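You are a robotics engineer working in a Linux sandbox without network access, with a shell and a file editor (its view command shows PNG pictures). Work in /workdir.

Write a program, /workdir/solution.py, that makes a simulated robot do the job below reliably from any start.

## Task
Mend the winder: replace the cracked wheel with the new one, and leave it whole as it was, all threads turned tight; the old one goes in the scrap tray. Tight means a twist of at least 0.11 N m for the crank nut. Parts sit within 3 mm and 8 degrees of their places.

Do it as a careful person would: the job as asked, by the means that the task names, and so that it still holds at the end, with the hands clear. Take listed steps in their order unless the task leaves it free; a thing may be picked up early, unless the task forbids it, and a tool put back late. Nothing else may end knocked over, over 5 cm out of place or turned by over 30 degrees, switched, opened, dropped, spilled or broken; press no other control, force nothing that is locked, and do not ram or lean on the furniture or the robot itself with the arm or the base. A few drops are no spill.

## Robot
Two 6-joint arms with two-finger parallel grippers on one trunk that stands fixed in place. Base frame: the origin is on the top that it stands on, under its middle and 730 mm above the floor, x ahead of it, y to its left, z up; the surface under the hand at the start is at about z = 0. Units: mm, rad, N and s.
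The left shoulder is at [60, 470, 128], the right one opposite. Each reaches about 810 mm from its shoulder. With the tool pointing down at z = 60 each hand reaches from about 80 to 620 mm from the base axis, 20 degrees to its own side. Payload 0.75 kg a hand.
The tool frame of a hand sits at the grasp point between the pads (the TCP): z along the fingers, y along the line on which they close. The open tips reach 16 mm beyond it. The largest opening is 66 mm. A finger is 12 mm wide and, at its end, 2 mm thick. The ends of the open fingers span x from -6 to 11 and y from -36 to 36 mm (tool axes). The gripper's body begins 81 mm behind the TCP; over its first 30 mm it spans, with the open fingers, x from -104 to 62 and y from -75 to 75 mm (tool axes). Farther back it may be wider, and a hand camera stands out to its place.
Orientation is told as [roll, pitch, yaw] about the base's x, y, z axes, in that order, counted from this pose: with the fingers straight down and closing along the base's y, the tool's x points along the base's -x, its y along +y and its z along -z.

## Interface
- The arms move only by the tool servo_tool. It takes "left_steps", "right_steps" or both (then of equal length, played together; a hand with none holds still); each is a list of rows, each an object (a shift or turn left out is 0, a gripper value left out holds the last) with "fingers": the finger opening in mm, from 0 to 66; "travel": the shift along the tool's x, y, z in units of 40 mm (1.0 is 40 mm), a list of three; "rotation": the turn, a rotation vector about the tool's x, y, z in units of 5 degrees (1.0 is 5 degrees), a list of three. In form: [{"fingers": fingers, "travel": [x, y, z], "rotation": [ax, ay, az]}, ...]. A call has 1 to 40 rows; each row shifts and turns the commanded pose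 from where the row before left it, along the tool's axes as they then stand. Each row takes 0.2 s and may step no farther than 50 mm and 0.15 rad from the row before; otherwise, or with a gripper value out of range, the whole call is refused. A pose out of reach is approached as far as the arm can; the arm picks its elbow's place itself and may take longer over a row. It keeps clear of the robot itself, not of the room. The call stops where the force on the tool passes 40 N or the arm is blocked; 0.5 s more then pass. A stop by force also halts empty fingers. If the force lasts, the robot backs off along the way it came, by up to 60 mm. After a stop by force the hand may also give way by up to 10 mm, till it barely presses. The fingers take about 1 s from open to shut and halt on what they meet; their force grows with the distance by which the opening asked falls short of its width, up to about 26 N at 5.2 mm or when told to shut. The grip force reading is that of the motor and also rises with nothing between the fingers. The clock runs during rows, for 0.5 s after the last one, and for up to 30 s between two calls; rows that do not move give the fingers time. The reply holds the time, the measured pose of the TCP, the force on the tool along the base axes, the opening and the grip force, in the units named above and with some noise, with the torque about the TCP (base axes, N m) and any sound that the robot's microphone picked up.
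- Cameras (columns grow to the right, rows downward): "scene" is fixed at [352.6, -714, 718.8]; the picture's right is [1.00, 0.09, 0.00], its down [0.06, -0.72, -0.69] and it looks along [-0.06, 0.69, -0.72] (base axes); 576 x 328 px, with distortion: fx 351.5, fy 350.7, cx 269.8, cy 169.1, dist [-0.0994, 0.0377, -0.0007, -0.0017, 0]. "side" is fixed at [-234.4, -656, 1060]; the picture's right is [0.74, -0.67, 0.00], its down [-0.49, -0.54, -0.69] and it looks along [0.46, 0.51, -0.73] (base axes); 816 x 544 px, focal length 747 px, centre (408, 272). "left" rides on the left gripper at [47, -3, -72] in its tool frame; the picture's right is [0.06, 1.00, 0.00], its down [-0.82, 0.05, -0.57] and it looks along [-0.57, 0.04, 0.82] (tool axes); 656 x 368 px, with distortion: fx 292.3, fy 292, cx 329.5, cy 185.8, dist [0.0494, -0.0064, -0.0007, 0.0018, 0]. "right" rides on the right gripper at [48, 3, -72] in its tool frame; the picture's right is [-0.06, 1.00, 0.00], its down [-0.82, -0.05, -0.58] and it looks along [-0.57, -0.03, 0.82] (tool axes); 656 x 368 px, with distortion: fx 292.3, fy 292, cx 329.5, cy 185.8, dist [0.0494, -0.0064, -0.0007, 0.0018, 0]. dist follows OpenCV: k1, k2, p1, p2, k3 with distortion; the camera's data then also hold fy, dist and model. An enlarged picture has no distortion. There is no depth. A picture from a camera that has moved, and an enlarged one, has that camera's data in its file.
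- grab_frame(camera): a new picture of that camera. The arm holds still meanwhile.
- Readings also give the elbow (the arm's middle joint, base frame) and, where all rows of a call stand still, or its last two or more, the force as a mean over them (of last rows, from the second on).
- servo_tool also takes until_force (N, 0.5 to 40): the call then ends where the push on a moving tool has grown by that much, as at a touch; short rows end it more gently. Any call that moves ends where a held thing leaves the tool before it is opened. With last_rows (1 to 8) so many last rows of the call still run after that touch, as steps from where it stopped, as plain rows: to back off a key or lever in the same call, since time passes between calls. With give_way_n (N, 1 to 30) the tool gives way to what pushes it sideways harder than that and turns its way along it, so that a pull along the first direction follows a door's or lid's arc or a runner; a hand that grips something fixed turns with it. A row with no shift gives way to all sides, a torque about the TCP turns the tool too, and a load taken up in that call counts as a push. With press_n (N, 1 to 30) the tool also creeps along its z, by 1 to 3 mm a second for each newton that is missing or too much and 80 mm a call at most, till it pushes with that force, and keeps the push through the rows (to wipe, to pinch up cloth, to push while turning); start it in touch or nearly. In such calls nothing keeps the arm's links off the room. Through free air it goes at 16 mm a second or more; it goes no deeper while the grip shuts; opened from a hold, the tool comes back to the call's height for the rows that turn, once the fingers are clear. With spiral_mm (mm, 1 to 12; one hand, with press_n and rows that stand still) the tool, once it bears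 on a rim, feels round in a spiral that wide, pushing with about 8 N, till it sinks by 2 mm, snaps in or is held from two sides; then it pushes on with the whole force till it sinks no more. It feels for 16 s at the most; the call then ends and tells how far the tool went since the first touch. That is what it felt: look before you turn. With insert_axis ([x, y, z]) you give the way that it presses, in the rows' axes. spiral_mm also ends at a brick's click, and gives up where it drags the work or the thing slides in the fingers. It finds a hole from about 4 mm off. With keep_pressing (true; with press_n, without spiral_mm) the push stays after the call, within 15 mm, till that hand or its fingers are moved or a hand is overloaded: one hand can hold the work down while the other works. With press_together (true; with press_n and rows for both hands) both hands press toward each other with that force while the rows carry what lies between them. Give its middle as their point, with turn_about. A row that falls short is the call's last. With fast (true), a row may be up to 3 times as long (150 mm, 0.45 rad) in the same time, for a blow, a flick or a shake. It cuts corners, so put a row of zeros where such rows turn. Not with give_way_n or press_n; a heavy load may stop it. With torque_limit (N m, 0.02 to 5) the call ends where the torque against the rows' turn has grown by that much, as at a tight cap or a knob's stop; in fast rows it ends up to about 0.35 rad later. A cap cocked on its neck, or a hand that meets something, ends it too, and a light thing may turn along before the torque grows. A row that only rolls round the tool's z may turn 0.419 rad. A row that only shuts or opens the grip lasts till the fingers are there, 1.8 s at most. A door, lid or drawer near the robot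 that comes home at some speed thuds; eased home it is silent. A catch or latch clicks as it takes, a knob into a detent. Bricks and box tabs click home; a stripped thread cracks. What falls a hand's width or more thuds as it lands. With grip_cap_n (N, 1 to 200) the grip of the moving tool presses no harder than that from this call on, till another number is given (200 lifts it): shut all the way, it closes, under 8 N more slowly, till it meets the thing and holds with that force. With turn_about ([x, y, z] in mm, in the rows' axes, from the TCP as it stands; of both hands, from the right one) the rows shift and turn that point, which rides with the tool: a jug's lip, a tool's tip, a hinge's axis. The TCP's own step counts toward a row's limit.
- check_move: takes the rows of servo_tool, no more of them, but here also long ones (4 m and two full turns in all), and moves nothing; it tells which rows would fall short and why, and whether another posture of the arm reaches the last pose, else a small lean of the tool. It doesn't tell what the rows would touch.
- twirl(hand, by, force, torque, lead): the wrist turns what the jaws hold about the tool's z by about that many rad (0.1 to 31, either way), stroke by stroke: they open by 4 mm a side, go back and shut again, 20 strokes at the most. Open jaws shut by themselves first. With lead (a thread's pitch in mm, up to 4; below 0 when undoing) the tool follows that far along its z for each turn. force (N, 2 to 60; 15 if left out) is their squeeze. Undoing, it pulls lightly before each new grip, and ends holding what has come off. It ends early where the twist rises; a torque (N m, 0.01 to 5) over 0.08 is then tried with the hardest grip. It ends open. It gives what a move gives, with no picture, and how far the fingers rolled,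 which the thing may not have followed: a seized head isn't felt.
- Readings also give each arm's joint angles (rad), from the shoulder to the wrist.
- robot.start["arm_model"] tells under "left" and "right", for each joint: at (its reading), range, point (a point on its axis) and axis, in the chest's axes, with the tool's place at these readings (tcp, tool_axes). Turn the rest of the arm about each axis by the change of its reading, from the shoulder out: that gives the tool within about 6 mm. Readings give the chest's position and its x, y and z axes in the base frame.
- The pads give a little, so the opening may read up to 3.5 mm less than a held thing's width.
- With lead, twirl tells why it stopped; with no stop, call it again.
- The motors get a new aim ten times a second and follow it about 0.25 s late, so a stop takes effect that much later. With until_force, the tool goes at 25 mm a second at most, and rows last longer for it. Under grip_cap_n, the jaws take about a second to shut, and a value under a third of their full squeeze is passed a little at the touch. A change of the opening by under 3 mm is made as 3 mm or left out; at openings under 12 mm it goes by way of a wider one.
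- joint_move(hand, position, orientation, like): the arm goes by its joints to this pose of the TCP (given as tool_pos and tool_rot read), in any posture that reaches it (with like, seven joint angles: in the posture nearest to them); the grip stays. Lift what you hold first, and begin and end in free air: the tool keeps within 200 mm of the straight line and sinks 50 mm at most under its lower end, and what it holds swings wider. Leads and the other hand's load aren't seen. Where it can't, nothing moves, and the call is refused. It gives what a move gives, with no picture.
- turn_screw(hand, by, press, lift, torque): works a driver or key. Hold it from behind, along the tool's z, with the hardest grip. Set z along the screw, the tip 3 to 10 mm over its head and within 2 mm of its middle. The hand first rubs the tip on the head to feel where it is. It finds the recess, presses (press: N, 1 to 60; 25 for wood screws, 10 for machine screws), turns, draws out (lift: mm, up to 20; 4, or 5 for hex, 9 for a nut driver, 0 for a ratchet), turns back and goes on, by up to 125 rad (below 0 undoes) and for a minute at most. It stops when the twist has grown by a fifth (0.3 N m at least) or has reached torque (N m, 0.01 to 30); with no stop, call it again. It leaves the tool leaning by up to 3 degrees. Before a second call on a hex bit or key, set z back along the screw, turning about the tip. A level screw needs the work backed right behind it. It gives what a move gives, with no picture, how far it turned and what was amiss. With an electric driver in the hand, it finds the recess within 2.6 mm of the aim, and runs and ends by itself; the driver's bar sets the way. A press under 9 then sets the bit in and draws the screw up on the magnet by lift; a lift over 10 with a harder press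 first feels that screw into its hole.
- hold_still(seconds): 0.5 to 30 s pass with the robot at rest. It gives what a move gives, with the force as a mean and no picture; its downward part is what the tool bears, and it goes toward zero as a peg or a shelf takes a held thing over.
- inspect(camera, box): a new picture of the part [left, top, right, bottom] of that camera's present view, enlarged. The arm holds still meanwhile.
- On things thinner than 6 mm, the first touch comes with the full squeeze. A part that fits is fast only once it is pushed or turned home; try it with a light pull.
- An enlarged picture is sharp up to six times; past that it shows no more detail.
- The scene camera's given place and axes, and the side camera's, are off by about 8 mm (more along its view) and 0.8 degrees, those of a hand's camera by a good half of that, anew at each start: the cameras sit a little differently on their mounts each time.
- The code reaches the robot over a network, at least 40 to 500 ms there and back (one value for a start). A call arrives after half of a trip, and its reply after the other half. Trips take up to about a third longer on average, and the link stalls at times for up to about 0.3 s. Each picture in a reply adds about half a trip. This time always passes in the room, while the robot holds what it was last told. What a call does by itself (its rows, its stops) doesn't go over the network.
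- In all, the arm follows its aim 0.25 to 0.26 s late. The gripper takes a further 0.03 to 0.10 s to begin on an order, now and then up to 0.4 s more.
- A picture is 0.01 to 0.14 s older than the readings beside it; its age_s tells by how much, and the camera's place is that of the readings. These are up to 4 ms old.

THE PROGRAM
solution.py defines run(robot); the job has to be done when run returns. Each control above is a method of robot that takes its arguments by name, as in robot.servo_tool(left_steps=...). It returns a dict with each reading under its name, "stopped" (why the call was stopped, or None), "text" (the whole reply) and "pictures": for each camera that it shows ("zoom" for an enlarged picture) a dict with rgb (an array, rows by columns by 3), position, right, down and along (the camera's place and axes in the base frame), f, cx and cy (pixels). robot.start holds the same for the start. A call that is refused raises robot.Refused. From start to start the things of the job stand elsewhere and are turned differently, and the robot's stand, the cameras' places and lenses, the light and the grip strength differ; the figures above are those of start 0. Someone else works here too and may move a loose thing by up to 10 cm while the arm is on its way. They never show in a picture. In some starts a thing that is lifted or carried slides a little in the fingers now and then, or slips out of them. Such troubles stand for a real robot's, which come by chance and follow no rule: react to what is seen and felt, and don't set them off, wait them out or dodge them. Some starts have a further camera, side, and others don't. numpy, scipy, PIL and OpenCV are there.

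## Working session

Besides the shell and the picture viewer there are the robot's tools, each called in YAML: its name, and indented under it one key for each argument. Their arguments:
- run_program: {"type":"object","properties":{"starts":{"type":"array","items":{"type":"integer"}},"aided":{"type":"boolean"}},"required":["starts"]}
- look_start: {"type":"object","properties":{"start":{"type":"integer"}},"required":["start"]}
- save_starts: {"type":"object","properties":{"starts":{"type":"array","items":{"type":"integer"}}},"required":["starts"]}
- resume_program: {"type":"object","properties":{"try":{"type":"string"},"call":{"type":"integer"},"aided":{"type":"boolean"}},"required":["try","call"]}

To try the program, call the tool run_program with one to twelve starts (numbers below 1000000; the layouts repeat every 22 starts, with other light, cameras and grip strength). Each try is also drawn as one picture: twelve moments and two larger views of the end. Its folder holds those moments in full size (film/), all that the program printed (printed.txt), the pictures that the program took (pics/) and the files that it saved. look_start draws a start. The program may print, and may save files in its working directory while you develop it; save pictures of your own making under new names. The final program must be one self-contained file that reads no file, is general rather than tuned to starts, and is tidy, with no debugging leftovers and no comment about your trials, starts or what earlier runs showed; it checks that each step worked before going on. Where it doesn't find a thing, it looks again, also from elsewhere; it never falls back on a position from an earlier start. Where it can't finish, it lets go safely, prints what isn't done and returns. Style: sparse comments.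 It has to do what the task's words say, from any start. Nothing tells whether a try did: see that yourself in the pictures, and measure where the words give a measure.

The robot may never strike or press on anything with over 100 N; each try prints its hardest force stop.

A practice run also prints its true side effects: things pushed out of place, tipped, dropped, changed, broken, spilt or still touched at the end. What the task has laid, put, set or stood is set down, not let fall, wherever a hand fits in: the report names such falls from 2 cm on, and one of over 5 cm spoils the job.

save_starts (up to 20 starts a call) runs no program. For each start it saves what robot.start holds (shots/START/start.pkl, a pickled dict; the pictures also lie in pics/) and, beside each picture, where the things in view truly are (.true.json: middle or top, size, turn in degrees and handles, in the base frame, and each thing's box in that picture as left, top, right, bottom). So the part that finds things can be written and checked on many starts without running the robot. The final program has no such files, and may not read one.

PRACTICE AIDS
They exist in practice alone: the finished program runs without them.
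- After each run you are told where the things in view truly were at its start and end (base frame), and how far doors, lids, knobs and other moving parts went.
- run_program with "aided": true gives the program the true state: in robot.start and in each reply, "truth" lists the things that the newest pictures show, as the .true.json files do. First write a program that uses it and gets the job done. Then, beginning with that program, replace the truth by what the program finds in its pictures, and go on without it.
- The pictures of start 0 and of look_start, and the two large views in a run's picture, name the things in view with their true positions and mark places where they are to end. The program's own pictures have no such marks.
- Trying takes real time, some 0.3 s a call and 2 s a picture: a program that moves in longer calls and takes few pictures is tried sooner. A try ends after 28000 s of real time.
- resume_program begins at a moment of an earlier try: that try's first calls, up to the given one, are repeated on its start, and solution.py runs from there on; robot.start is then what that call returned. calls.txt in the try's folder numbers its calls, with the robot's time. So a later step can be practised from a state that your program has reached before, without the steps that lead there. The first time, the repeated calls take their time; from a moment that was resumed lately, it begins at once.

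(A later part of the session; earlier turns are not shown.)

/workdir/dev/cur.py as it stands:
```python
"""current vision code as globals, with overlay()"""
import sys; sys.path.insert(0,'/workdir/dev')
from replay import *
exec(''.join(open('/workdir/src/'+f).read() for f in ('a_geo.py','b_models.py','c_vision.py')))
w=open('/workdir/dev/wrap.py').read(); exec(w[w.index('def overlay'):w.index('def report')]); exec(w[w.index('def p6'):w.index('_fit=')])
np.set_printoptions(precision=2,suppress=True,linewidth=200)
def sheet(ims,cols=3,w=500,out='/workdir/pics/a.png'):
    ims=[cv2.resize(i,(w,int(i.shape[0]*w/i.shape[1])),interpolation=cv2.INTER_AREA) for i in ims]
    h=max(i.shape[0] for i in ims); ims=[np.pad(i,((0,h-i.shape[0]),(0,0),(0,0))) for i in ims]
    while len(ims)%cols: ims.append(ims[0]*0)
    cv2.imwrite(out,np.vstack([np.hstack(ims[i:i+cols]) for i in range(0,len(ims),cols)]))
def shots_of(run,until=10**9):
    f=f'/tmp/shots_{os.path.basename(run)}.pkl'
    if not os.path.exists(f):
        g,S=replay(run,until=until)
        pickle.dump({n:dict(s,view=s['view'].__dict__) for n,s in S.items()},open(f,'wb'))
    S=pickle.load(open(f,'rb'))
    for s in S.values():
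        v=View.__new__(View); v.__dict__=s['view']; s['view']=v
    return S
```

run_program:
  starts: [152,153,154,155,156,157,158,159,160,161,162,163]

```text
start 152: the program ran to its end; ended at 474 s after 278 calls; force stops 0; side effects: none; picture: runs/043_start152/film.png
truly, at the start (base frame, mm): new wheel middle [383.0, 332.0, 27.0], turned -24.0 degrees; crank middle [322.0, 112.0, 84.0], turned 90.0 degrees; crank nut middle [322.0, 90.0, 76.0], turned -90.0 degrees; cracked wheel middle [322.0, 90.0, 49.0], turned -90.0 degrees; scrap tray top [322.0, -210.0, 12.0], turned -90.0 degrees; winder base middle [322.0, 40.0, 87.0], turned -90.0 degrees; scrap tray middle [322.0, -210.0, 23.0], turned -90.0 degrees; parts board middle [322.0, 40.0, 4.0], turned -90.0 degrees; winder leaflet middle [565.0, 12.0, 133.0], turned -91.0 degrees
truly, at the end (base frame, mm): new wheel middle [319.0, 92.0, 49.0], turned 91.0 degrees; crank middle [319.0, 115.0, 84.0], turned 91.0 degrees; crank nut middle [319.0, 92.0, 76.0], turned 172.0 degrees; cracked wheel middle [318.0, -200.0, 31.0], turned 105.0 degrees; scrap tray top [322.0, -210.0, 12.0], turned -90.0 degrees; scrap tray middle [322.0, -210.0, 23.0], turned -90.0 degrees; thread reel middle [227.0, -540.0, 21.0], turned -90.0 degrees; parts board middle [322.0, 40.0, 4.0], turned -90.0 degrees; winder base middle [320.0, 42.0, 87.0], turned -89.0 degrees
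[278] The winder is mended.

start 153: the program ran to its end; ended at 547 s after 281 calls; force stops 0; side effects: none; picture: runs/043_start153/film.png
truly, at the start (base frame, mm): new wheel middle [379.0, 295.0, 27.0], turned -39.0 degrees; crank middle [372.0, 112.0, 84.0], turned 90.0 degrees; crank nut middle [372.0, 90.0, 76.0], turned -90.0 degrees; cracked wheel middle [372.0, 90.0, 49.0], turned -90.0 degrees; scrap tray top [372.0, -210.0, 12.0], turned -90.0 degrees; winder base middle [372.0, 40.0, 87.0], turned -90.0 degrees; scrap tray middle [372.0, -210.0, 23.0], turned -90.0 degrees; parts board middle [372.0, 40.0, 4.0], turned -90.0 degrees; winder leaflet middle [610.0, 92.0, 133.0], turned -91.0 degrees
truly, at the end (base frame, mm): new wheel middle [372.0, 89.0, 49.0], turned -1.0 degrees; crank middle [373.0, 112.0, 84.0], turned 89.0 degrees; crank nut middle [372.0, 90.0, 76.0], turned -175.0 degrees; cracked wheel middle [378.0, -209.0, 31.0], turned -12.0 degrees; scrap tray top [372.0, -210.0, 12.0], turned -90.0 degrees; scrap tray middle [372.0, -210.0, 23.0], turned -90.0 degrees; thread reel middle [277.0, -540.0, 21.0], turned -90.0 degrees; parts board middle [372.0, 40.0, 4.0], turned -90.0 degrees; winder base middle [372.0, 40.0, 87.0], turned -90.0 degrees
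[87] Could not take the cracked wheel off at this go: the cracked wheel slipped out of the fingers.
[281] The winder is mended.

start 154: the program ran to its end; ended at 612 s after 316 calls; force stops 0; side effects: none; picture: runs/043_start154/film.png
truly, at the start (base frame, mm): new wheel middle [375.0, 227.0, 27.0], turned 173.0 degrees; crank middle [372.0, 12.0, 84.0], turned 90.0 degrees; crank nut middle [372.0, -10.0, 76.0], turned -90.0 degrees; cracked wheel middle [372.0, -10.0, 49.0], turned -90.0 degrees; scrap tray top [372.0, -310.0, 12.0], turned -90.0 degrees; winder base middle [372.0, -60.0, 87.0], turned -90.0 degrees; parts board middle [372.0, -60.0, 4.0], turned -90.0 degrees; scrap tray middle [372.0, -310.0, 23.0], turned -90.0 degrees; winder leaflet middle [632.0, -41.0, 133.0], turned -89.0 degrees
truly, at the end (base frame, mm): new wheel middle [119.0, 228.0, 19.0], turned 161.0 degrees; crank middle [205.0, 166.0, 26.0], turned 60.0 degrees; crank nut middle [225.0, -147.0, 7.0], turned 10.0 degrees; cracked wheel middle [377.0, -310.0, 31.0], turned -165.0 degrees; scrap tray top [372.0, -310.0, 12.0], turned -90.0 degrees; scrap tray middle [372.0, -310.0, 23.0], turned -90.0 degrees; winder base middle [371.0, -61.0, 87.0], turned -90.0 degrees; parts board middle [372.0, -60.0, 4.0], turned -90.0 degrees; thread reel middle [277.0, -640.0, 21.0], turned -90.0 degrees
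[136] Could not fit the new wheel at this go: the winder is not where it stood.
[159] Could not fit the new wheel at this go: the winder is not where it stood.
[185] Could not fit the new wheel at this go: the winder is not where it stood.
[209] Could not fit the new wheel at this go: the winder is not where it stood.
[233] Could not fit the new wheel at this go: the winder is not where it stood.
[256] Could not fit the new wheel at this go: the winder is not where it stood.
[280] Could not fit the new wheel at this go: the winder is not where it stood.
[303] Could not fit the new wheel at this go: the winder is not where it stood.
[316] Not done: fit the new wheel; fit the crank; start the nut on its thread; tighten the nut; set the crank as it stood.

start 155: the program ran to its end; ended at 620 s after 305 calls; force stops 0; side effects: none; picture: runs/043_start155/film.png
truly, at the start (base frame, mm): new wheel middle [294.0, 231.0, 27.0], turned -88.0 degrees; crank middle [272.0, 12.0, 84.0], turned 90.0 degrees; crank nut middle [272.0, -10.0, 76.0], turned -90.0 degrees; cracked wheel middle [272.0, -10.0, 49.0], turned -90.0 degrees; scrap tray top [272.0, -310.0, 12.0], turned -90.0 degrees; winder base middle [272.0, -60.0, 87.0], turned -90.0 degrees; parts board middle [272.0, -60.0, 4.0], turned -90.0 degrees; scrap tray middle [272.0, -310.0, 23.0], turned -90.0 degrees; winder leaflet middle [522.0, -65.0, 133.0], turned -88.0 degrees
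truly, at the end (base frame, mm): new wheel middle [272.0, -11.0, 49.0], turned -91.0 degrees; crank middle [272.0, 11.0, 84.0], turned 89.0 degrees; crank nut middle [272.0, -11.0, 76.0], turned 81.0 degrees; cracked wheel middle [276.0, -308.0, 31.0], turned -90.0 degrees; scrap tray top [272.0, -310.0, 12.0], turned -90.0 degrees; scrap tray middle [272.0, -310.0, 23.0], turned -90.0 degrees; winder base middle [272.0, -61.0, 87.0], turned -90.0 degrees; parts board middle [272.0, -60.0, 4.0], turned -90.0 degrees
[305] The winder is mended.

start 156: the program ran to its end; ended at 478 s after 288 calls; force stops 0; side effects: none; picture: runs/043_start156/film.png
truly, at the start (base frame, mm): new wheel middle [350.0, 287.0, 27.0], turned -155.0 degrees; crank middle [372.0, 112.0, 84.0], turned 90.0 degrees; crank nut middle [372.0, 90.0, 76.0], turned -90.0 degrees; cracked wheel middle [372.0, 90.0, 49.0], turned -90.0 degrees; scrap tray top [372.0, -210.0, 12.0], turned -90.0 degrees; winder base middle [372.0, 40.0, 87.0], turned -90.0 degrees; scrap tray middle [372.0, -210.0, 23.0], turned -90.0 degrees; parts board middle [372.0, 40.0, 4.0], turned -90.0 degrees; winder leaflet middle [607.0, 77.0, 133.0], turned -90.0 degrees
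truly, at the end (base frame, mm): new wheel middle [370.0, 91.0, 49.0], turned -179.0 degrees; crank middle [370.0, 114.0, 84.0], turned 91.0 degrees; crank nut middle [370.0, 92.0, 76.0], turned 176.0 degrees; cracked wheel middle [378.0, -209.0, 31.0], turned -135.0 degrees; scrap tray top [372.0, -210.0, 12.0], turned -90.0 degrees; scrap tray middle [372.0, -210.0, 23.0], turned -90.0 degrees; thread reel middle [277.0, -540.0, 21.0], turned -90.0 degrees; parts board middle [372.0, 40.0, 4.0], turned -90.0 degrees; winder base middle [370.0, 42.0, 87.0], turned -89.0 degrees
[288] The winder is mended.

start 157: the program ran to its end; ended at 518 s after 280 calls; force stops 0; side effects: none; picture: runs/043_start157/film.png
truly, at the start (base frame, mm): new wheel middle [451.0, 308.0, 27.0], turned -135.0 degrees; crank middle [372.0, 112.0, 84.0], turned 90.0 degrees; crank nut middle [372.0, 90.0, 76.0], turned -90.0 degrees; cracked wheel middle [372.0, 90.0, 49.0], turned -90.0 degrees; scrap tray top [372.0, -210.0, 12.0], turned -90.0 degrees; winder base middle [372.0, 40.0, 87.0], turned -90.0 degrees; scrap tray middle [372.0, -210.0, 23.0], turned -90.0 degrees; parts board middle [372.0, 40.0, 4.0], turned -90.0 degrees; winder leaflet middle [639.0, 40.0, 133.0], turned -90.0 degrees
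truly, at the end (base frame, mm): new wheel middle [370.0, 91.0, 49.0], turned 179.0 degrees; crank middle [370.0, 114.0, 84.0], turned 89.0 degrees; crank nut middle [370.0, 91.0, 76.0], turned 176.0 degrees; cracked wheel middle [372.0, -210.0, 31.0], turned -135.0 degrees; scrap tray top [372.0, -210.0, 12.0], turned -90.0 degrees; scrap tray middle [372.0, -210.0, 23.0], turned -90.0 degrees; thread reel middle [277.0, -540.0, 21.0], turned -90.0 degrees; parts board middle [372.0, 40.0, 4.0], turned -90.0 degrees; winder base middle [370.0, 41.0, 87.0], turned -89.0 degrees
[280] The winder is mended.

start 158: the program ran to its end; ended at 512 s after 302 calls; force stops 0; side effects: none; picture: runs/043_start158/film.png
truly, at the start (base frame, mm): new wheel middle [317.0, 324.0, 27.0], turned 179.0 degrees; crank middle [372.0, 162.0, 84.0], turned 90.0 degrees; crank nut middle [372.0, 140.0, 76.0], turned -90.0 degrees; cracked wheel middle [372.0, 140.0, 49.0], turned -90.0 degrees; scrap tray top [372.0, -160.0, 12.0], turned -90.0 degrees; winder base middle [372.0, 90.0, 87.0], turned -90.0 degrees; scrap tray middle [372.0, -160.0, 23.0], turned -90.0 degrees; parts board middle [372.0, 90.0, 4.0], turned -90.0 degrees; winder leaflet middle [604.0, 120.0, 133.0], turned -88.0 degrees
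truly, at the end (base frame, mm): new wheel middle [369.0, 141.0, 49.0], turned -179.0 degrees; crank middle [369.0, 164.0, 84.0], turned 91.0 degrees; crank nut middle [369.0, 141.0, 76.0], turned -152.0 degrees; cracked wheel middle [374.0, -166.0, 31.0], turned -104.0 degrees; scrap tray top [372.0, -160.0, 12.0], turned -90.0 degrees; thread reel middle [277.0, -490.0, 21.0], turned -90.0 degrees; scrap tray middle [372.0, -160.0, 23.0], turned -90.0 degrees; winder base middle [370.0, 91.0, 87.0], turned -89.0 degrees; parts board middle [372.0, 90.0, 4.0], turned -90.0 degrees
[64] Could not take the nut off at this go: the nut slipped out of the fingers.
[302] The winder is mended.

start 159: the program ran to its end; ended at 567 s after 269 calls; force stops 0; side effects: none; picture: runs/043_start159/film.png
truly, at the start (base frame, mm): new wheel middle [301.0, 231.0, 27.0], turned -156.0 degrees; crank middle [322.0, 62.0, 84.0], turned 90.0 degrees; crank nut middle [322.0, 40.0, 76.0], turned -90.0 degrees; cracked wheel middle [322.0, 40.0, 49.0], turned -90.0 degrees; scrap tray top [322.0, -260.0, 12.0], turned -90.0 degrees; winder base middle [322.0, -10.0, 87.0], turned -90.0 degrees; parts board middle [322.0, -10.0, 4.0], turned -90.0 degrees; winder leaflet middle [555.0, 5.0, 133.0], turned -90.0 degrees; scrap tray middle [322.0, -260.0, 23.0], turned -90.0 degrees
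truly, at the end (base frame, mm): new wheel middle [321.0, 40.0, 49.0], turned -90.0 degrees; crank middle [321.0, 62.0, 84.0], turned 90.0 degrees; crank nut middle [321.0, 40.0, 76.0], turned -160.0 degrees; cracked wheel middle [322.0, -259.0, 31.0], turned 76.0 degrees; scrap tray top [322.0, -260.0, 12.0], turned -90.0 degrees; scrap tray middle [322.0, -260.0, 23.0], turned -90.0 degrees; winder base middle [321.0, -10.0, 87.0], turned -90.0 degrees; parts board middle [322.0, -10.0, 4.0], turned -90.0 degrees
[269] The winder is mended.

start 160: the program ran to its end; ended at 479 s after 278 calls; force stops 0; side effects: none; picture: runs/043_start160/film.png
truly, at the start (base frame, mm): new wheel middle [267.0, 213.0, 27.0], turned 151.0 degrees; crank middle [322.0, 62.0, 84.0], turned 90.0 degrees; crank nut middle [322.0, 40.0, 76.0], turned -90.0 degrees; cracked wheel middle [322.0, 40.0, 49.0], turned -90.0 degrees; scrap tray top [322.0, -260.0, 12.0], turned -90.0 degrees; winder base middle [322.0, -10.0, 87.0], turned -90.0 degrees; scrap tray middle [322.0, -260.0, 23.0], turned -90.0 degrees; parts board middle [322.0, -10.0, 4.0], turned -90.0 degrees; winder leaflet middle [570.0, -9.0, 133.0], turned -86.0 degrees
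truly, at the end (base frame, mm): new wheel middle [323.0, 40.0, 49.0], turned -180.0 degrees; crank middle [322.0, 62.0, 84.0], turned 90.0 degrees; crank nut middle [322.0, 40.0, 76.0], turned 174.0 degrees; cracked wheel middle [324.0, -259.0, 31.0], turned 75.0 degrees; scrap tray top [322.0, -260.0, 12.0], turned -90.0 degrees; scrap tray middle [322.0, -260.0, 23.0], turned -90.0 degrees; thread reel middle [227.0, -590.0, 21.0], turned -90.0 degrees; winder base middle [322.0, -10.0, 87.0], turned -90.0 degrees; parts board middle [322.0, -10.0, 4.0], turned -90.0 degrees
[278] The winder is mended.

start 161: the program ran to its end; ended at 446 s after 259 calls; force stops 0; side effects: none; picture: runs/043_start161/film.png
truly, at the start (base frame, mm): new wheel middle [268.0, 235.0, 27.0], turned 80.0 degrees; crank middle [322.0, 62.0, 84.0], turned 90.0 degrees; crank nut middle [322.0, 40.0, 76.0], turned -90.0 degrees; cracked wheel middle [322.0, 40.0, 49.0], turned -90.0 degrees; scrap tray top [322.0, -260.0, 12.0], turned -90.0 degrees; winder base middle [322.0, -10.0, 87.0], turned -90.0 degrees; parts board middle [322.0, -10.0, 4.0], turned -90.0 degrees; scrap tray middle [322.0, -260.0, 23.0], turned -90.0 degrees; winder leaflet middle [579.0, 42.0, 133.0], turned -93.0 degrees
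truly, at the end (base frame, mm): new wheel middle [321.0, 40.0, 49.0], turned 88.0 degrees; crank middle [322.0, 63.0, 84.0], turned 88.0 degrees; crank nut middle [321.0, 40.0, 76.0], turned 165.0 degrees; cracked wheel middle [311.0, -261.0, 31.0], turned -89.0 degrees; scrap tray top [322.0, -260.0, 12.0], turned -90.0 degrees; scrap tray middle [322.0, -260.0, 23.0], turned -90.0 degrees; thread reel middle [227.0, -590.0, 21.0], turned -90.0 degrees; winder base middle [321.0, -10.0, 87.0], turned -90.0 degrees; parts board middle [322.0, -10.0, 4.0], turned -90.0 degrees
[259] The winder is mended.

start 162: the program ran to its end; ended at 441 s after 260 calls; force stops 0; side effects: none; picture: runs/043_start162/film.png
truly, at the start (base frame, mm): new wheel middle [328.0, 229.0, 27.0], turned -108.0 degrees; crank middle [322.0, 62.0, 84.0], turned 90.0 degrees; crank nut middle [322.0, 40.0, 76.0], turned -90.0 degrees; cracked wheel middle [322.0, 40.0, 49.0], turned -90.0 degrees; scrap tray top [322.0, -260.0, 12.0], turned -90.0 degrees; winder base middle [322.0, -10.0, 87.0], turned -90.0 degrees; parts board middle [322.0, -10.0, 4.0], turned -90.0 degrees; scrap tray middle [322.0, -260.0, 23.0], turned -90.0 degrees; winder leaflet middle [570.0, -27.0, 133.0], turned -96.0 degrees
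truly, at the end (base frame, mm): new wheel middle [319.0, 41.0, 49.0], turned -88.0 degrees; crank middle [318.0, 64.0, 84.0], turned 92.0 degrees; crank nut middle [319.0, 41.0, 76.0], turned 168.0 degrees; cracked wheel middle [322.0, -262.0, 31.0], turned 76.0 degrees; scrap tray top [322.0, -260.0, 12.0], turned -90.0 degrees; scrap tray middle [322.0, -260.0, 23.0], turned -90.0 degrees; thread reel middle [227.0, -590.0, 21.0], turned -90.0 degrees; winder base middle [320.0, -9.0, 87.0], turned -89.0 degrees; parts board middle [322.0, -10.0, 4.0], turned -90.0 degrees
[260] The winder is mended.

start 163: the program ran to its end; ended at 484 s after 301 calls; force stops 0; side effects: none; picture: runs/043_start163/film.png
truly, at the start (base frame, mm): new wheel middle [383.0, 305.0, 27.0], turned -94.0 degrees; crank middle [372.0, 112.0, 84.0], turned 90.0 degrees; crank nut middle [372.0, 90.0, 76.0], turned -90.0 degrees; cracked wheel middle [372.0, 90.0, 49.0], turned -90.0 degrees; scrap tray top [372.0, -210.0, 12.0], turned -90.0 degrees; winder base middle [372.0, 40.0, 87.0], turned -90.0 degrees; parts board middle [372.0, 40.0, 4.0], turned -90.0 degrees; scrap tray middle [372.0, -210.0, 23.0], turned -90.0 degrees; winder leaflet middle [610.0, 29.0, 133.0], turned -91.0 degrees
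truly, at the end (base frame, mm): new wheel middle [371.0, 90.0, 49.0], turned -89.0 degrees; crank middle [370.0, 113.0, 84.0], turned 91.0 degrees; crank nut middle [371.0, 90.0, 76.0], turned 175.0 degrees; cracked wheel middle [380.0, -210.0, 31.0], turned -134.0 degrees; scrap tray top [372.0, -210.0, 12.0], turned -90.0 degrees; scrap tray middle [372.0, -210.0, 23.0], turned -90.0 degrees; thread reel middle [277.0, -540.0, 21.0], turned -90.0 degrees; parts board middle [372.0, 40.0, 4.0], turned -90.0 degrees; winder base middle [371.0, 40.0, 87.0], turned -90.0 degrees
[301] The winder is mended.
```

```bash
cd /workdir; sed -n 1,14p runs/043_start154/log.txt; echo ...; grep -n "" runs/043_start154/log.txt | sed -n 55,150p | cut -c1-220; ls runs/043_start154/ov | tr '\n' ' '
```

```text
[0 0s] ===== find the winder
[0 0s] start winder 4.2512903 370 0 0.0
[0 0s] start tray 1.613449 370 -300 0.08726646259971647
[0 0s] start new wheel 3.0663702 370 250 0.0
[3 6s] see mount: n 96 share 0.99 d [-1.9  3.7  2.4] [ 0.  0. -0.] sd [0.1 0.1 0.1] [0.1 0.1 0.1]
[6 11s] see mount: n 90 share 0.94 d [ 1.4 -0.5  0.3] [-0.1  0.1  0.2] sd [0.  0.1 0.1] [0.1 0.2 0.1]
[8 14s] candidates [[2.07, 360.0, -10.0, 0.0], [1.82, 360.0, 12.5, 0.0], [1.56, 360.0, -32.5, 0.0]]
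[8 14s] see winder: n 220 share 0.89 d [-11.1 -15.    1. ] [-0.   2.   2.8] sd [0.1 0.4 0.4] [0.1 0.2 0.1]
[8 14s]     winder [372.7 -12.9   0. ] yaw 2.6 tip [ 0. -0.] | tool [ 374.2 -132.9  210.3] yaw 89.7 tip [-0.6  0.6]
[10 18s] see winder: n 158 share 0.82 d [ 5.9  2.4 -0.3] [0.2 0.  0. ] sd [0.2 0.1 0.3] [0.1 0.2 0.1]
[10 18s]     winder [378.1 -13.1   0. ] yaw -0.2 tip [ 0. -0.] | tool [348.4 -13.2 159. ] yaw -0.1 tip [-2.6 -4. ]
[10 18s] ===== take the nut off
[13 24s] see winder: n 93 share 0.95 d [0.1 0.8 0. ] [ 0.  -0.  -0.1] sd [0.1 0.3 0.2] [0.2 0.2 0.3]
[13 24s]     winder [378.1 -12.3   0. ] yaw -0.3 tip [ 0. -0.] | tool [379.4 -12.9 133.7] yaw 89.6 tip [-3.2 -4.7]
...
55:[72 134s] ===== take the crank off
56:[75 141s] candidates [[1.57, 372.87, -12.06, -0.01], [1.28, 372.87, -34.56, -0.01], [1.13, 372.87, 10.44, -0.01]]
57:[75 141s] see winder: n 258 share 0.98 d [-8.5  5.  -0.9] [0.3 1.1 3.5] sd [0.1 0.3 0.4] [0.2 0.1 0.1]
58:[75 141s]     winder [376.3 -11.1   0. ] yaw 0.8 tip [-0.  0.] | tool [379.9  19.5 208.7] yaw -92.4 tip [-8.1 11.3]
59:[77 145s] see winder: n 172 share 0.95 d [-0.9  1.3 -0.5] [ 0.2  0.3 -0.2] sd [0.2 0.1 0.2] [0.1 0.1 0.1]
60:[77 145s]     winder [376.5 -10.8   0. ] yaw 0.3 tip [-0.  0.] | tool [351.  -14.3 158.8] yaw 0.6 tip [-5.5  8.9]
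61:[80 148s] see winder: n 146 share 0.91 d [-0.  -0.3  0. ] [-0.1 -0.   0. ] sd [0.2 0.1 0.2] [0.1 0.1 0.1]
62:[80 148s]     winder [376.3 -10.9   0. ] yaw 0.2 tip [-0.  0.] | tool [359.5 -11.6 177.4] yaw 0.1 tip [-7.2 11.5]
63:[81 148s] see crank: n 87 share 0.93 d [0.8 0.5 0. ] [-0.3 -0.2  1.3] sd [0.3 0.2 0.5] [0.5 0.5 0.3]
64:[81 148s]     crank [376.4 -10.8  58. ] yaw 1.5 tip [-0.2  0.3] | tool [358.8 -12.  177.4] yaw 0.1 tip [-7.1 11.5]
65:[84 154s] see crank: n 75 share 1.00 d [-0.6 -0.4  0.4] [-2.3  0.4 -1.2] sd [0.2 0.2 0.6] [0.6 1.7 0.1]
66:[84 154s]     crank [375.9 -11.1  58.4] yaw 0.4 tip [0.2 2.6] | tool [375.7   8.1 124.4] yaw 91.0 tip [-0.6 12. ]
67:[85 156s] settled in 1 [ 0.1  0.5 -0.3] [-1.  4. -5.]
68:[86 158s] settled in 1 [ 0.1  0.2 -0.2] [-2.  5.  4.]
69:[86 158s] pick [ 0.3   0.18 -0.19  0.   -0.    0.01]
70:[90 166s] see held crank: n 66 share 0.71 d [ 0.1  1.3 -0.4] [-3.5 -0.7 -0.4] sd [0.1 0.3 0.7] [1.2 0.5 0.2]
71:[90 166s]     grip [-0.  11.2 17.7] yaw 90.2 tip [0.3 8.4]
72:[91 168s] settled in 1 [-1.1  0.2 -0.7] [0. 0. 4.]
73:[92 170s] set down [200.1 148.6   1. ] yaw -29.8 tip [-0.3  0.3] -1.5 1.0 4.3
74:[94 173s] ===== take the cracked wheel off
75:[98 183s] candidates [[0.77, 375.0, -310.0, 0.0], [0.75, 375.0, -287.5, 0.0], [0.67, 397.5, -300.0, -0.26]]
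76:[101 189s] see cracked wheel: n 91 share 0.89 d [ 0.3 -1.2  0.9] [-0.5 -0.  -0.1] sd [0.1 0.2 0.2] [0.3 0.3 5.8]
77:[101 189s]     cracked wheel [375.8 -12.3  30.8] yaw 0.2 tip [-0.   0.5] | tool [369.  -14.2 105.7] yaw 75.5 tip [-1.9 -8. ]
78:[104 193s] settled in 3 [ 0.1  0.4 -1.1] [ 6. -5.  4.]
79:[106 195s] settled in 2 [0.9 0.2 0.1] [ 5. -8.  2.]
80:[106 195s] pick [ 0.38  0.73 -0.01 -0.01  0.01  0.  ]
81:[108 200s] ===== put the cracked wheel in the tray
82:[114 212s] tray [   0.19  377.5  -310.      0.  ] [   0.19  377.5  -310.      0.  ] [ 375. -310.    8.] yaw 0.0 tip [0. 0.]
83:[116 215s] see held cracked wheel: n 57 share 0.60 d [-2.2 -1.4 -0.2] [-1.4  0.1 -0. ] sd [0.1 0.1 0.2] [0.3 0.4 1.7]
84:[116 215s]     grip [ 2.2 -0.1 32. ] yaw 74.7 tip [-1.9 -9.5]
85:[117 217s] settled in 1 [-1.6 -0.2 -0.1] [-1.  2.  1.]
86:[118 218s] set down [ 379.9 -309.2   14.8] yaw -74.8 tip [-0.3 -0.1] -1.5 2.8 7.5
87:[121 222s] see cracked wheel: n 97 share 0.74 d [ 2.8  0.6 -0.6] [ 0.  -0.3  0. ] sd [0.1 0.2 0.3] [0.3 0.3 5.8]
88:[121 222s]     cracked wheel [ 381.1 -311.3   11.5] yaw -74.8 tip [-0.1  0.2] | tool [ 380.2 -310.3   98.7] yaw -0.3 tip [-10.2  -0.9]
89:[121 222s] ===== fit the new wheel
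90:[125 230s] candidates [[2.28, 377.5, 225.0, 0.0], [1.19, 380.0, 202.5, 0.0], [1.03, 400.0, 225.0, 0.0]]
91:[125 230s] see new wheel: n 147 share 0.96 d [ 3.  -2.7  0.3] [-0.1 -0.  -0. ] sd [0.1 0.3 0.5] [0.3 0.3 5.8]
92:[125 230s]     new wheel [379.8 226.3   8. ] yaw 0.0 tip [0. 0.] | tool [368.3 286.5 169. ] yaw -90.0 tip [ 0.8 -0.6]
93:[128 235s] see new wheel: n 130 share 1.00 d [0.2 0.5 0.6] [ 0. -0.  0.] sd [0.1 0.1 0.2] [0.2 0.2 5.8]
94:[128 235s]     new wheel [379.9 226.7   8.2] yaw -0.0 tip [ 0. -0.] | tool [393.3 224.2  85.4] yaw 0.1 tip [15.5  0. ]
95:[129 235s] see new wheel: n 31 share 1.00 d [-0.  0. -0.] [-0.1 -0.  -0.8] sd [0.1 0.1 0.2] [0.1 0.2 4.8]
96:[129 235s]     new wheel [379.9 226.8   8.2] yaw -0.8 tip [0. 0.] | tool [393.3 224.2  85.4] yaw 0.2 tip [15.5 -0. ]
97:[129 235s] boss -5.999999999999983 3.9906272958841456
98:[131 238s] settled in 2 [ 0.  0. -0.] [-1. -5. -1.]
99:[132 240s] settled in 1 [-0.6  0.3  0.3] [0. 1. 1.]
100:[132 240s] pick [-0.72 -0.26  0.1  -0.   -0.    0.  ]
101:[136 248s] see winder: n 34 share 0.47 d [-0.1  0.6 -0.7] [-0.   0.2  0.2] sd [0.9 0.3 1.1] [0.3 0.2 0.5]
102:[136 248s] see winder: n 34 share 0.47 d [-0.1  0.6 -0.7] [0.  0.2 0.2] sd [0.9 0.3 1.1] [0.3 0.2 0.6]
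103:Could not fit the new wheel at this go: the winder is not where it stood.
104:[136 248s] ===== let go
105:[139 258s] see held new wheel: n 106 share 0.99 d [ 0.1  0.4 -0.2] [-0.   0.2  0. ] sd [0.1 0.1 0.1] [0.1 0.2 1.7]
106:[139 258s]     grip [-0.1  5.9 30.2] yaw 89.9 tip [-0.  15.3]
107:[140 259s] settled in 1 [-1.   1.4 -1.8] [ 1.  1. -4.]
108:[141 261s] set down [125.4 228.4   0.2] yaw -15.2 tip [-0.   0.1] -1.5 0.2 4.7
109:[144 265s] ===== check on the winder
110:[147 273s] candidates [[1.01, 375.57, -53.73, 0.01], [0.99, 375.57, -153.73, -3.14], [0.96, 375.57, -21.23, 0.01]]
111:[147 273s] see winder: n 212 share 0.96 d [ 0.4  0.1 -0.9] [ 0.  -0.1  0. ] sd [0.2 0.4 0.5] [0.2 0.1 0.1]
112:[147 273s]     winder [375.5 -10.9   0. ] yaw 0.4 tip [-0.  0.] | tool [375.8  25.4 213.4] yaw -89.8 tip [-7.7 11.2]
113:[147 273s] ===== fit the new wheel
114:[149 276s] candidates [[0.95, 125.42, 228.45, 0.0], [0.79, 215.42, 255.95, 0.0], [0.73, 5.42, 238.45, 0.0]]
115:[149 276s] see new wheel: n 166 share 1.00 d [-0.2 -0.5 -0.7] [ 0.2  0.1 -0. ] sd [0.1 0.2 0.5] [0.3 0.3 5.8]
116:[149 276s]     new wheel [125.4 227.4  -0.1] yaw 0.0 tip [ 0. -0.] | tool [124.3 262.3 179.5] yaw -90.4 tip [-0.2  1.3]
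117:[152 282s] see new wheel: n 129 share 1.00 d [ 0.1 -0.   0.8] [-0.   0.1 -0. ] sd [0.1 0.1 0.2] [0.2 0.2 5.8]
118:[152 282s]     new wheel [125.7 227.5   0.3] yaw -0.0 tip [ 0.1 -0. ] | tool [140.2 225.6  76.8] yaw 0.0 tip [15.2  0.2]
119:[153 282s] see new wheel: n 28 share 1.00 d [ 0.  -0.1  0. ] [ 0. -0.  0.] sd [0.1 0.1 0.2] [0.1 0.2 5.8]
120:[153 282s]     new wheel [125.7 227.4   0.3] yaw -0.0 tip [ 0.1 -0.1] | tool [140.2 225.6  76.8] yaw 0.0 tip [15.2  0.2]
121:[153 282s] boss -14.999999999999982 3.5133838381234295
122:[154 284s] settled in 1 [-0.4  0.4  0.8] [-8. -4.  1.]
123:[155 286s] settled in 1 [ 0.1  0.9 -0.9] [ 1.  0. -1.]
124:[155 286s] pick [ 0.09 -0.92 -0.87  0.   -0.   -0.  ]
125:[159 294s] see winder: n 28 share 0.37 d [ 0.2  0.4 -0.2] [-0.   0.1  0.2] sd [0.9 0.4 1.1] [0.3 0.2 0.5]
126:[159 294s] see winder: n 28 share 0.37 d [ 0.2  0.4 -0.2] [-0.   0.1  0.2] sd [1.  0.4 1.1] [0.3 0.2 0.6]
127:Could not fit the new wheel at this go: the winder is not where it stood.
128:[159 294s] ===== let go
129:[162 303s] see held new wheel: n 107 share 1.00 d [ 0.1 -0.4 -2.4] [-0.2  0.3  0. ] sd [0.1 0.1 0.1] [0.2 0.2 1.7]
130:[162 303s]     grip [-0.2  6.3 33.7] yaw 90.0 tip [-0.1 15.3]
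131:[163 305s] settled in 1 [ 0.1  1.1 -1.3] [ 9. -1.  4.]
132:[164 307s] set down [125.6 228.1   0.5] yaw -14.5 tip [-0.   0.4] -1.5 0.5 6.3
133:[167 311s] ===== check on the winder
134:[170 319s] candidates [[1.01, 375.62, -56.12, 0.01], [0.99, 378.12, -153.62, -3.13], [0.97, 375.62, -111.12, -3.13]]
135:[170 319s] see winder: n 210 share 0.96 d [ 0.2 -0.5 -0.1] [-0.1 -0.1 -0. ] sd [0.2 0.4 0.5] [0.2 0.1 0.1]
136:[170 319s]     winder [375.2 -10.9   0. ] yaw 0.4 tip [-0.  0.] | tool [376.6  26.6 215. ] yaw -89.9 tip [-8.2 11.3]
137:[170 319s] ===== fit the new wheel
138:[172 322s] candidates [[0.93, 125.62, 228.14, 0.0], [0.81, 215.62, 255.64, 0.0], [0.73, 5.62, 238.14, 0.0]]
139:[172 322s] see new wheel: n 167 share 1.00 d [-0.3  0.1 -0.5] [ 0.1  0.1 -0. ] sd [0.1 0.2 0.5] [0.3 0.3 5.8]
140:[172 322s]     new wheel [125.6 227.8  -0.1] yaw -0.0 tip [ 0. -0.] | tool [125.9 261.4 179.8] yaw -90.0 tip [-0.2  0.9]
141:[175 328s] see new wheel: n 130 share 1.00 d [-0.2 -0.2  0.8] [-0.   0.1 -0. ] sd [0.1 0.1 0.2] [0.2 0.2 5.8]
142:[175 328s]     new wheel [125.6 227.7   0.2] yaw -0.0 tip [ 0.1 -0. ] | tool [139.8 226.9  78.4] yaw -0.4 tip [15.3 -0.5]
143:[176 328s] see new wheel: n 29 share 1.00 d [-0.  -0.1 -0. ] [-0. -0.  0.] sd [0.1 0.1 0.2] [0.1 0.2 5.8]
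144:[176 328s]     new wheel [125.5 227.7   0.2] yaw -0.0 tip [ 0.1 -0. ] | tool [139.8 226.9  78.4] yaw -0.4 tip [15.3 -0.5]
145:[176 328s] boss -18.99999999999999 3.759204716202334
146:[177 330s] settled in 1 [-0.2  0.5  0.9] [-6.  1. -9.]
147:[181 334s] settled in 4 [-0.1  1.  -0.6] [-2. -2. -1.]
148:[181 334s] pick [-0.29 -0.91 -0.64 -0.    0.   -0.  ]
149:[185 343s] see winder: n 27 share 0.37 d [0.6 0.6 0.2] [-0.   0.   0.3] sd [1.  0.3 1.1] [0.3 0.2 0.5]
150:[185 343s] see winder: n 28 share 0.39 d [0.6 0.6 0.2] [-0.   0.   0.3] sd [1.  0.3 1.2] [0.3 0.2 0.6]
003_mount.jpg 006_mount.jpg 008_winder.jpg 010_winder.jpg 013_winder.jpg 022_nut.jpg 029_nut.jpg 034_nut.jpg 039_nut.jpg 044_nut.jpg 049_nut.jpg 054_nut.jpg 059_nut.jpg 068_held_nut.jpg 075_winder.jpg 077_winder.jpg 080_winder.jpg 081_crank.jpg 084_crank.jpg 090_held_crank.jpg 101_cracked_wheel.jpg 116_held_cracked_wheel.jpg 121_cracked_wheel.jpg 125_new_wheel.jpg 128_new_wheel.jpg 129_new_wheel.jpg 136_winder.jpg 139_held_new_wheel.jpg 147_winder.jpg 149_new_wheel.jpg 152_new_wheel.jpg 153_new_wheel.jpg 159_winder.jpg 162_held_new_wheel.jpg 170_winder.jpg 172_new_wheel.jpg 175_new_wheel.jpg 176_new_wheel.jpg 185_winder.jpg 188_held_new_wheel.jpg 196_winder.jpg 198_new_wheel.jpg 201_new_wheel.jpg 202_new_wheel.jpg 209_winder.jpg 212_held_new_wheel.jpg 220_winder.jpg 222_new_wheel.jpg 225_new_wheel.jpg 226_new_wheel.jpg 233_winder.jpg 236_held_new_wheel.jpg 244_winder.jpg 246_new_wheel.jpg 249_new_wheel.jpg 250_new_wheel.jpg 256_winder.jpg 259_held_new_wheel.jpg 267_winder.jpg 269_new_wheel.jpg 272_new_wheel.jpg 273_new_wheel.jpg 280_winder.jpg 283_held_new_wheel.jpg 291_winder.jpg 293_new_wheel.jpg 296_new_wheel.jpg 297_new_wheel.jpg 303_winder.jpg 306_held_new_wheel.jpg 314_winder.jpg 
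```

View /workdir/runs/043_start154/ov/136_winder.jpg

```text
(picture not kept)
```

```bash
cd /workdir; for d in runs/04[13]_start*; do echo -n "$d: "; awk '/===== fit the new wheel/{f=1} f&&/see winder/{print $1,$6,$8,$9,$10,$11,$12,$13,"sd",$(NF-5),$(NF-4),$(NF-3); exit}' $d/log.txt; done; echo; cat dev/all.py; cat dev/replay.py
```

```text
runs/041_start140: [134 64 1.00 d [-0.9 -1. -1.1] [0.1 sd [0.6 0.4 0.8]
runs/041_start141: [145 69 0.95 d [ 0.4 -0.1 0.2] sd [0.5 0.3 0.7]
runs/041_start142: [125 47 0.80 d [-1.4 -0.2 -1.1] [ sd [0.7 0.4 0.9]
runs/041_start143: [162 53 0.92 d [-5.1 -5.2 -0.9] [-0. sd [0.7 0.3 0.8]
runs/041_start144: [164 50 0.88 d [ 0.2 -0.5 -0.8] sd [0.7 0.3 0.8]
runs/041_start145: [144 60 0.95 d [ 0. 0.1 -0.2] sd [0.6 0.4 0.7]
runs/041_start146: [136 51 0.92 d [ 0.3 -0.4 0. sd [0.6 0.3 0.8]
runs/041_start147: [147 44 0.70 d [ 0.4 -2.7 0.2] sd [0.7 0.3 0.9]
runs/041_start148: [242 71 1.00 d [0.6 3.4 0.8] [-0.1 sd [0.5 0.3 0.7]
runs/041_start149: [150 44 0.81 d [-3. -4.9 1.1] [-0.2 sd [0.7 0.3 0.9]
runs/041_start150: [137 64 0.92 d [ 0.6 2.6 -0. sd [0.5 0.3 0.7]
runs/041_start151: [144 63 0.98 d [1.1 0. 0.8] [-0.1 sd [0.6 0.3 0.7]
runs/043_start152: [140 61 0.91 d [ 0. -1.8 0.1] sd [0.6 0.4 0.8]
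runs/043_start153: [161 49 0.90 d [ 0.2 0.2 -0.5] sd [0.6 0.3 0.8]
runs/043_start154: [136 34 0.47 d [-0.1 0.6 -0.7] [-0. sd [0.9 0.3 1.1]
runs/043_start155: [143 40 1.00 d [ 0.2 -1.9 1. sd [0.8 0.4 1.1]
runs/043_start156: [133 58 0.98 d [ 1. -0.5 0.5] sd [0.7 0.3 0.8]
runs/043_start157: [148 65 0.93 d [ 0.7 0.7 -0.9] sd [0.6 0.3 0.7]
runs/043_start158: [162 49 0.90 d [ 0. 0.2 -0.2] sd [0.7 0.4 0.9]
runs/043_start159: [126 52 1.00 d [ 0.6 0. -0.5] sd [0.7 0.3 0.9]
runs/043_start160: [135 54 1.00 d [ 1.3 -0.9 0.3] sd [0.7 0.3 0.8]
runs/043_start161: [123 58 0.81 d [-0.5 -0.3 0.1] [0. sd [0.6 0.4 0.8]
runs/043_start162: [126 53 0.96 d [-1. -0.4 -0.3] [-0. sd [0.7 0.3 0.9]
runs/043_start163: [159 75 0.95 d [ 0.3 -0.7 -0.1] sd [0.5 0.4 0.6]

"""the whole current program as globals, with the dev helpers"""
import sys; sys.path.insert(0,'/workdir/dev')
from replay import *
import glob
exec(''.join(open(f).read() for f in sorted(glob.glob('/workdir/src/[a-g]_*.py'))))
w=open('/workdir/dev/wrap.py').read(); exec(w[w.index('def overlay'):w.index('def report')]); exec(w[w.index('def p6'):w.index('_fit=')])
w=open('/workdir/dev/cur.py').read(); exec(w[w.index('np.set_print'):])
def say(*a): pass
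def report(*a): pass
class Still:
    def __init__(s,n=0): s.start=pickle.load(open(f'/workdir/shots/{n}/start.pkl','rb'))
"""Offline replay: exec a run's own solution.py against its recorded replies; keeps (n, view, camera pose in winder frame)."""
import pickle, cv2, numpy as np, os, sys, io, contextlib
class Stop(BaseException): pass
def load(run):
    st,log=pickle.load(open(f'{run}/rec.pkl','rb'))
    for name,k,r in log:
        for p in r.get('pictures',{}).values():
            if p['rgb'].ndim<3: p['rgb']=cv2.imdecode(p['rgb'],1)
    return st,log
def replay(run,src=None,quiet=True,until=10**9):
    st,log=load(run)
    class Fake:
        start=st; Refused=type('Refused',(Exception,),{}); i=0
        def __getattr__(s,name):
            def call(**k):
                if s.i>=len(log) or g['REC'].n>=until:
                    for a,c in g.get('CMD',[]): a.command=c
                    raise Stop('end')
                g['CMD']=[(a,a.command) for a in getattr(g.get('JOB'),'arms',[])]
                n,kk,r=log[s.i]; s.i+=1
                if n!=name: raise Stop(f'call {s.i}: {name} vs {n}')
                if 'refused' in r: raise s.Refused(r['refused'])
                return r
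            return call
    g={'__name__':'sol'}
    cwd=os.getcwd(); code=open(src or f'{run}/solution.py').read()
    os.makedirs('/tmp/rp',exist_ok=True); os.chdir('/tmp/rp')
    exec(code,g)
    shots={}
    oc=g['World'].observe
    def obs(self,arm,view,thing,*a,**k):
        ok=oc(self,arm,view,thing,*a,**k)
        shots[g['REC'].n]=dict(view=view,cam=arm.camera(),tool=arm.tool(),gap=arm.gap,poses={t.name:t.pose for t in self.things})
        return ok
    g['World'].observe=obs
    op=g['Arm'].picture
    def pic(arm,*a,**k):
        v=op(arm,*a,**k); W=g.get('WORLD')
        shots[g['REC'].n]=dict(view=v,cam=arm.camera(),tool=arm.tool(),gap=arm.gap,poses={t.name:t.pose for t in W.things} if W else {})
        return v
    g['Arm'].picture=pic
    oi=g['World'].__init__
    def init(self,*a): oi(self,*a); g['WORLD']=self
    g['World'].__init__=init
    g['pickle']=type('P',(),dict(dump=staticmethod(lambda *a:None),dumps=staticmethod(pickle.dumps),loads=staticmethod(pickle.loads),load=staticmethod(pickle.load)))
    oj=g['Job'].__init__
    def jinit(self,*a): g['JOB']=self; oj(self,*a)
    g['Job'].__init__=jinit
    try:
        with contextlib.redirect_stdout(io.StringIO()) if quiet else contextlib.nullcontext(): g['run'](Fake())
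    except Stop as e:
        if str(e)!='end': print('replay:',e)
    os.chdir(cwd)
    return g,shots
def rect(g,shot,at,half,step=0.06,grid=5):
    v=shot['view']; line=np.arange(-half,half,step)
    P=np.stack([*np.meshgrid(line,-line),np.zeros((len(line),)*2)],-1)
    px=v.project(g['apply'](g['inv'](shot['cam'])@at,P))
    im=g['sample'](v.rgb,px)[...,::-1].astype(np.uint8).copy()
    for k in np.arange(-(half//grid)*grid,half,grid):
        c=int(round((k+half)/step))
        for j in range(0,len(line),12):
            im[j:j+2,c:c+1]=(255,0,0) if k else (0,0,255); im[c:c+1,j:j+2]=(255,0,0) if k else (0,0,255)
    return im
```

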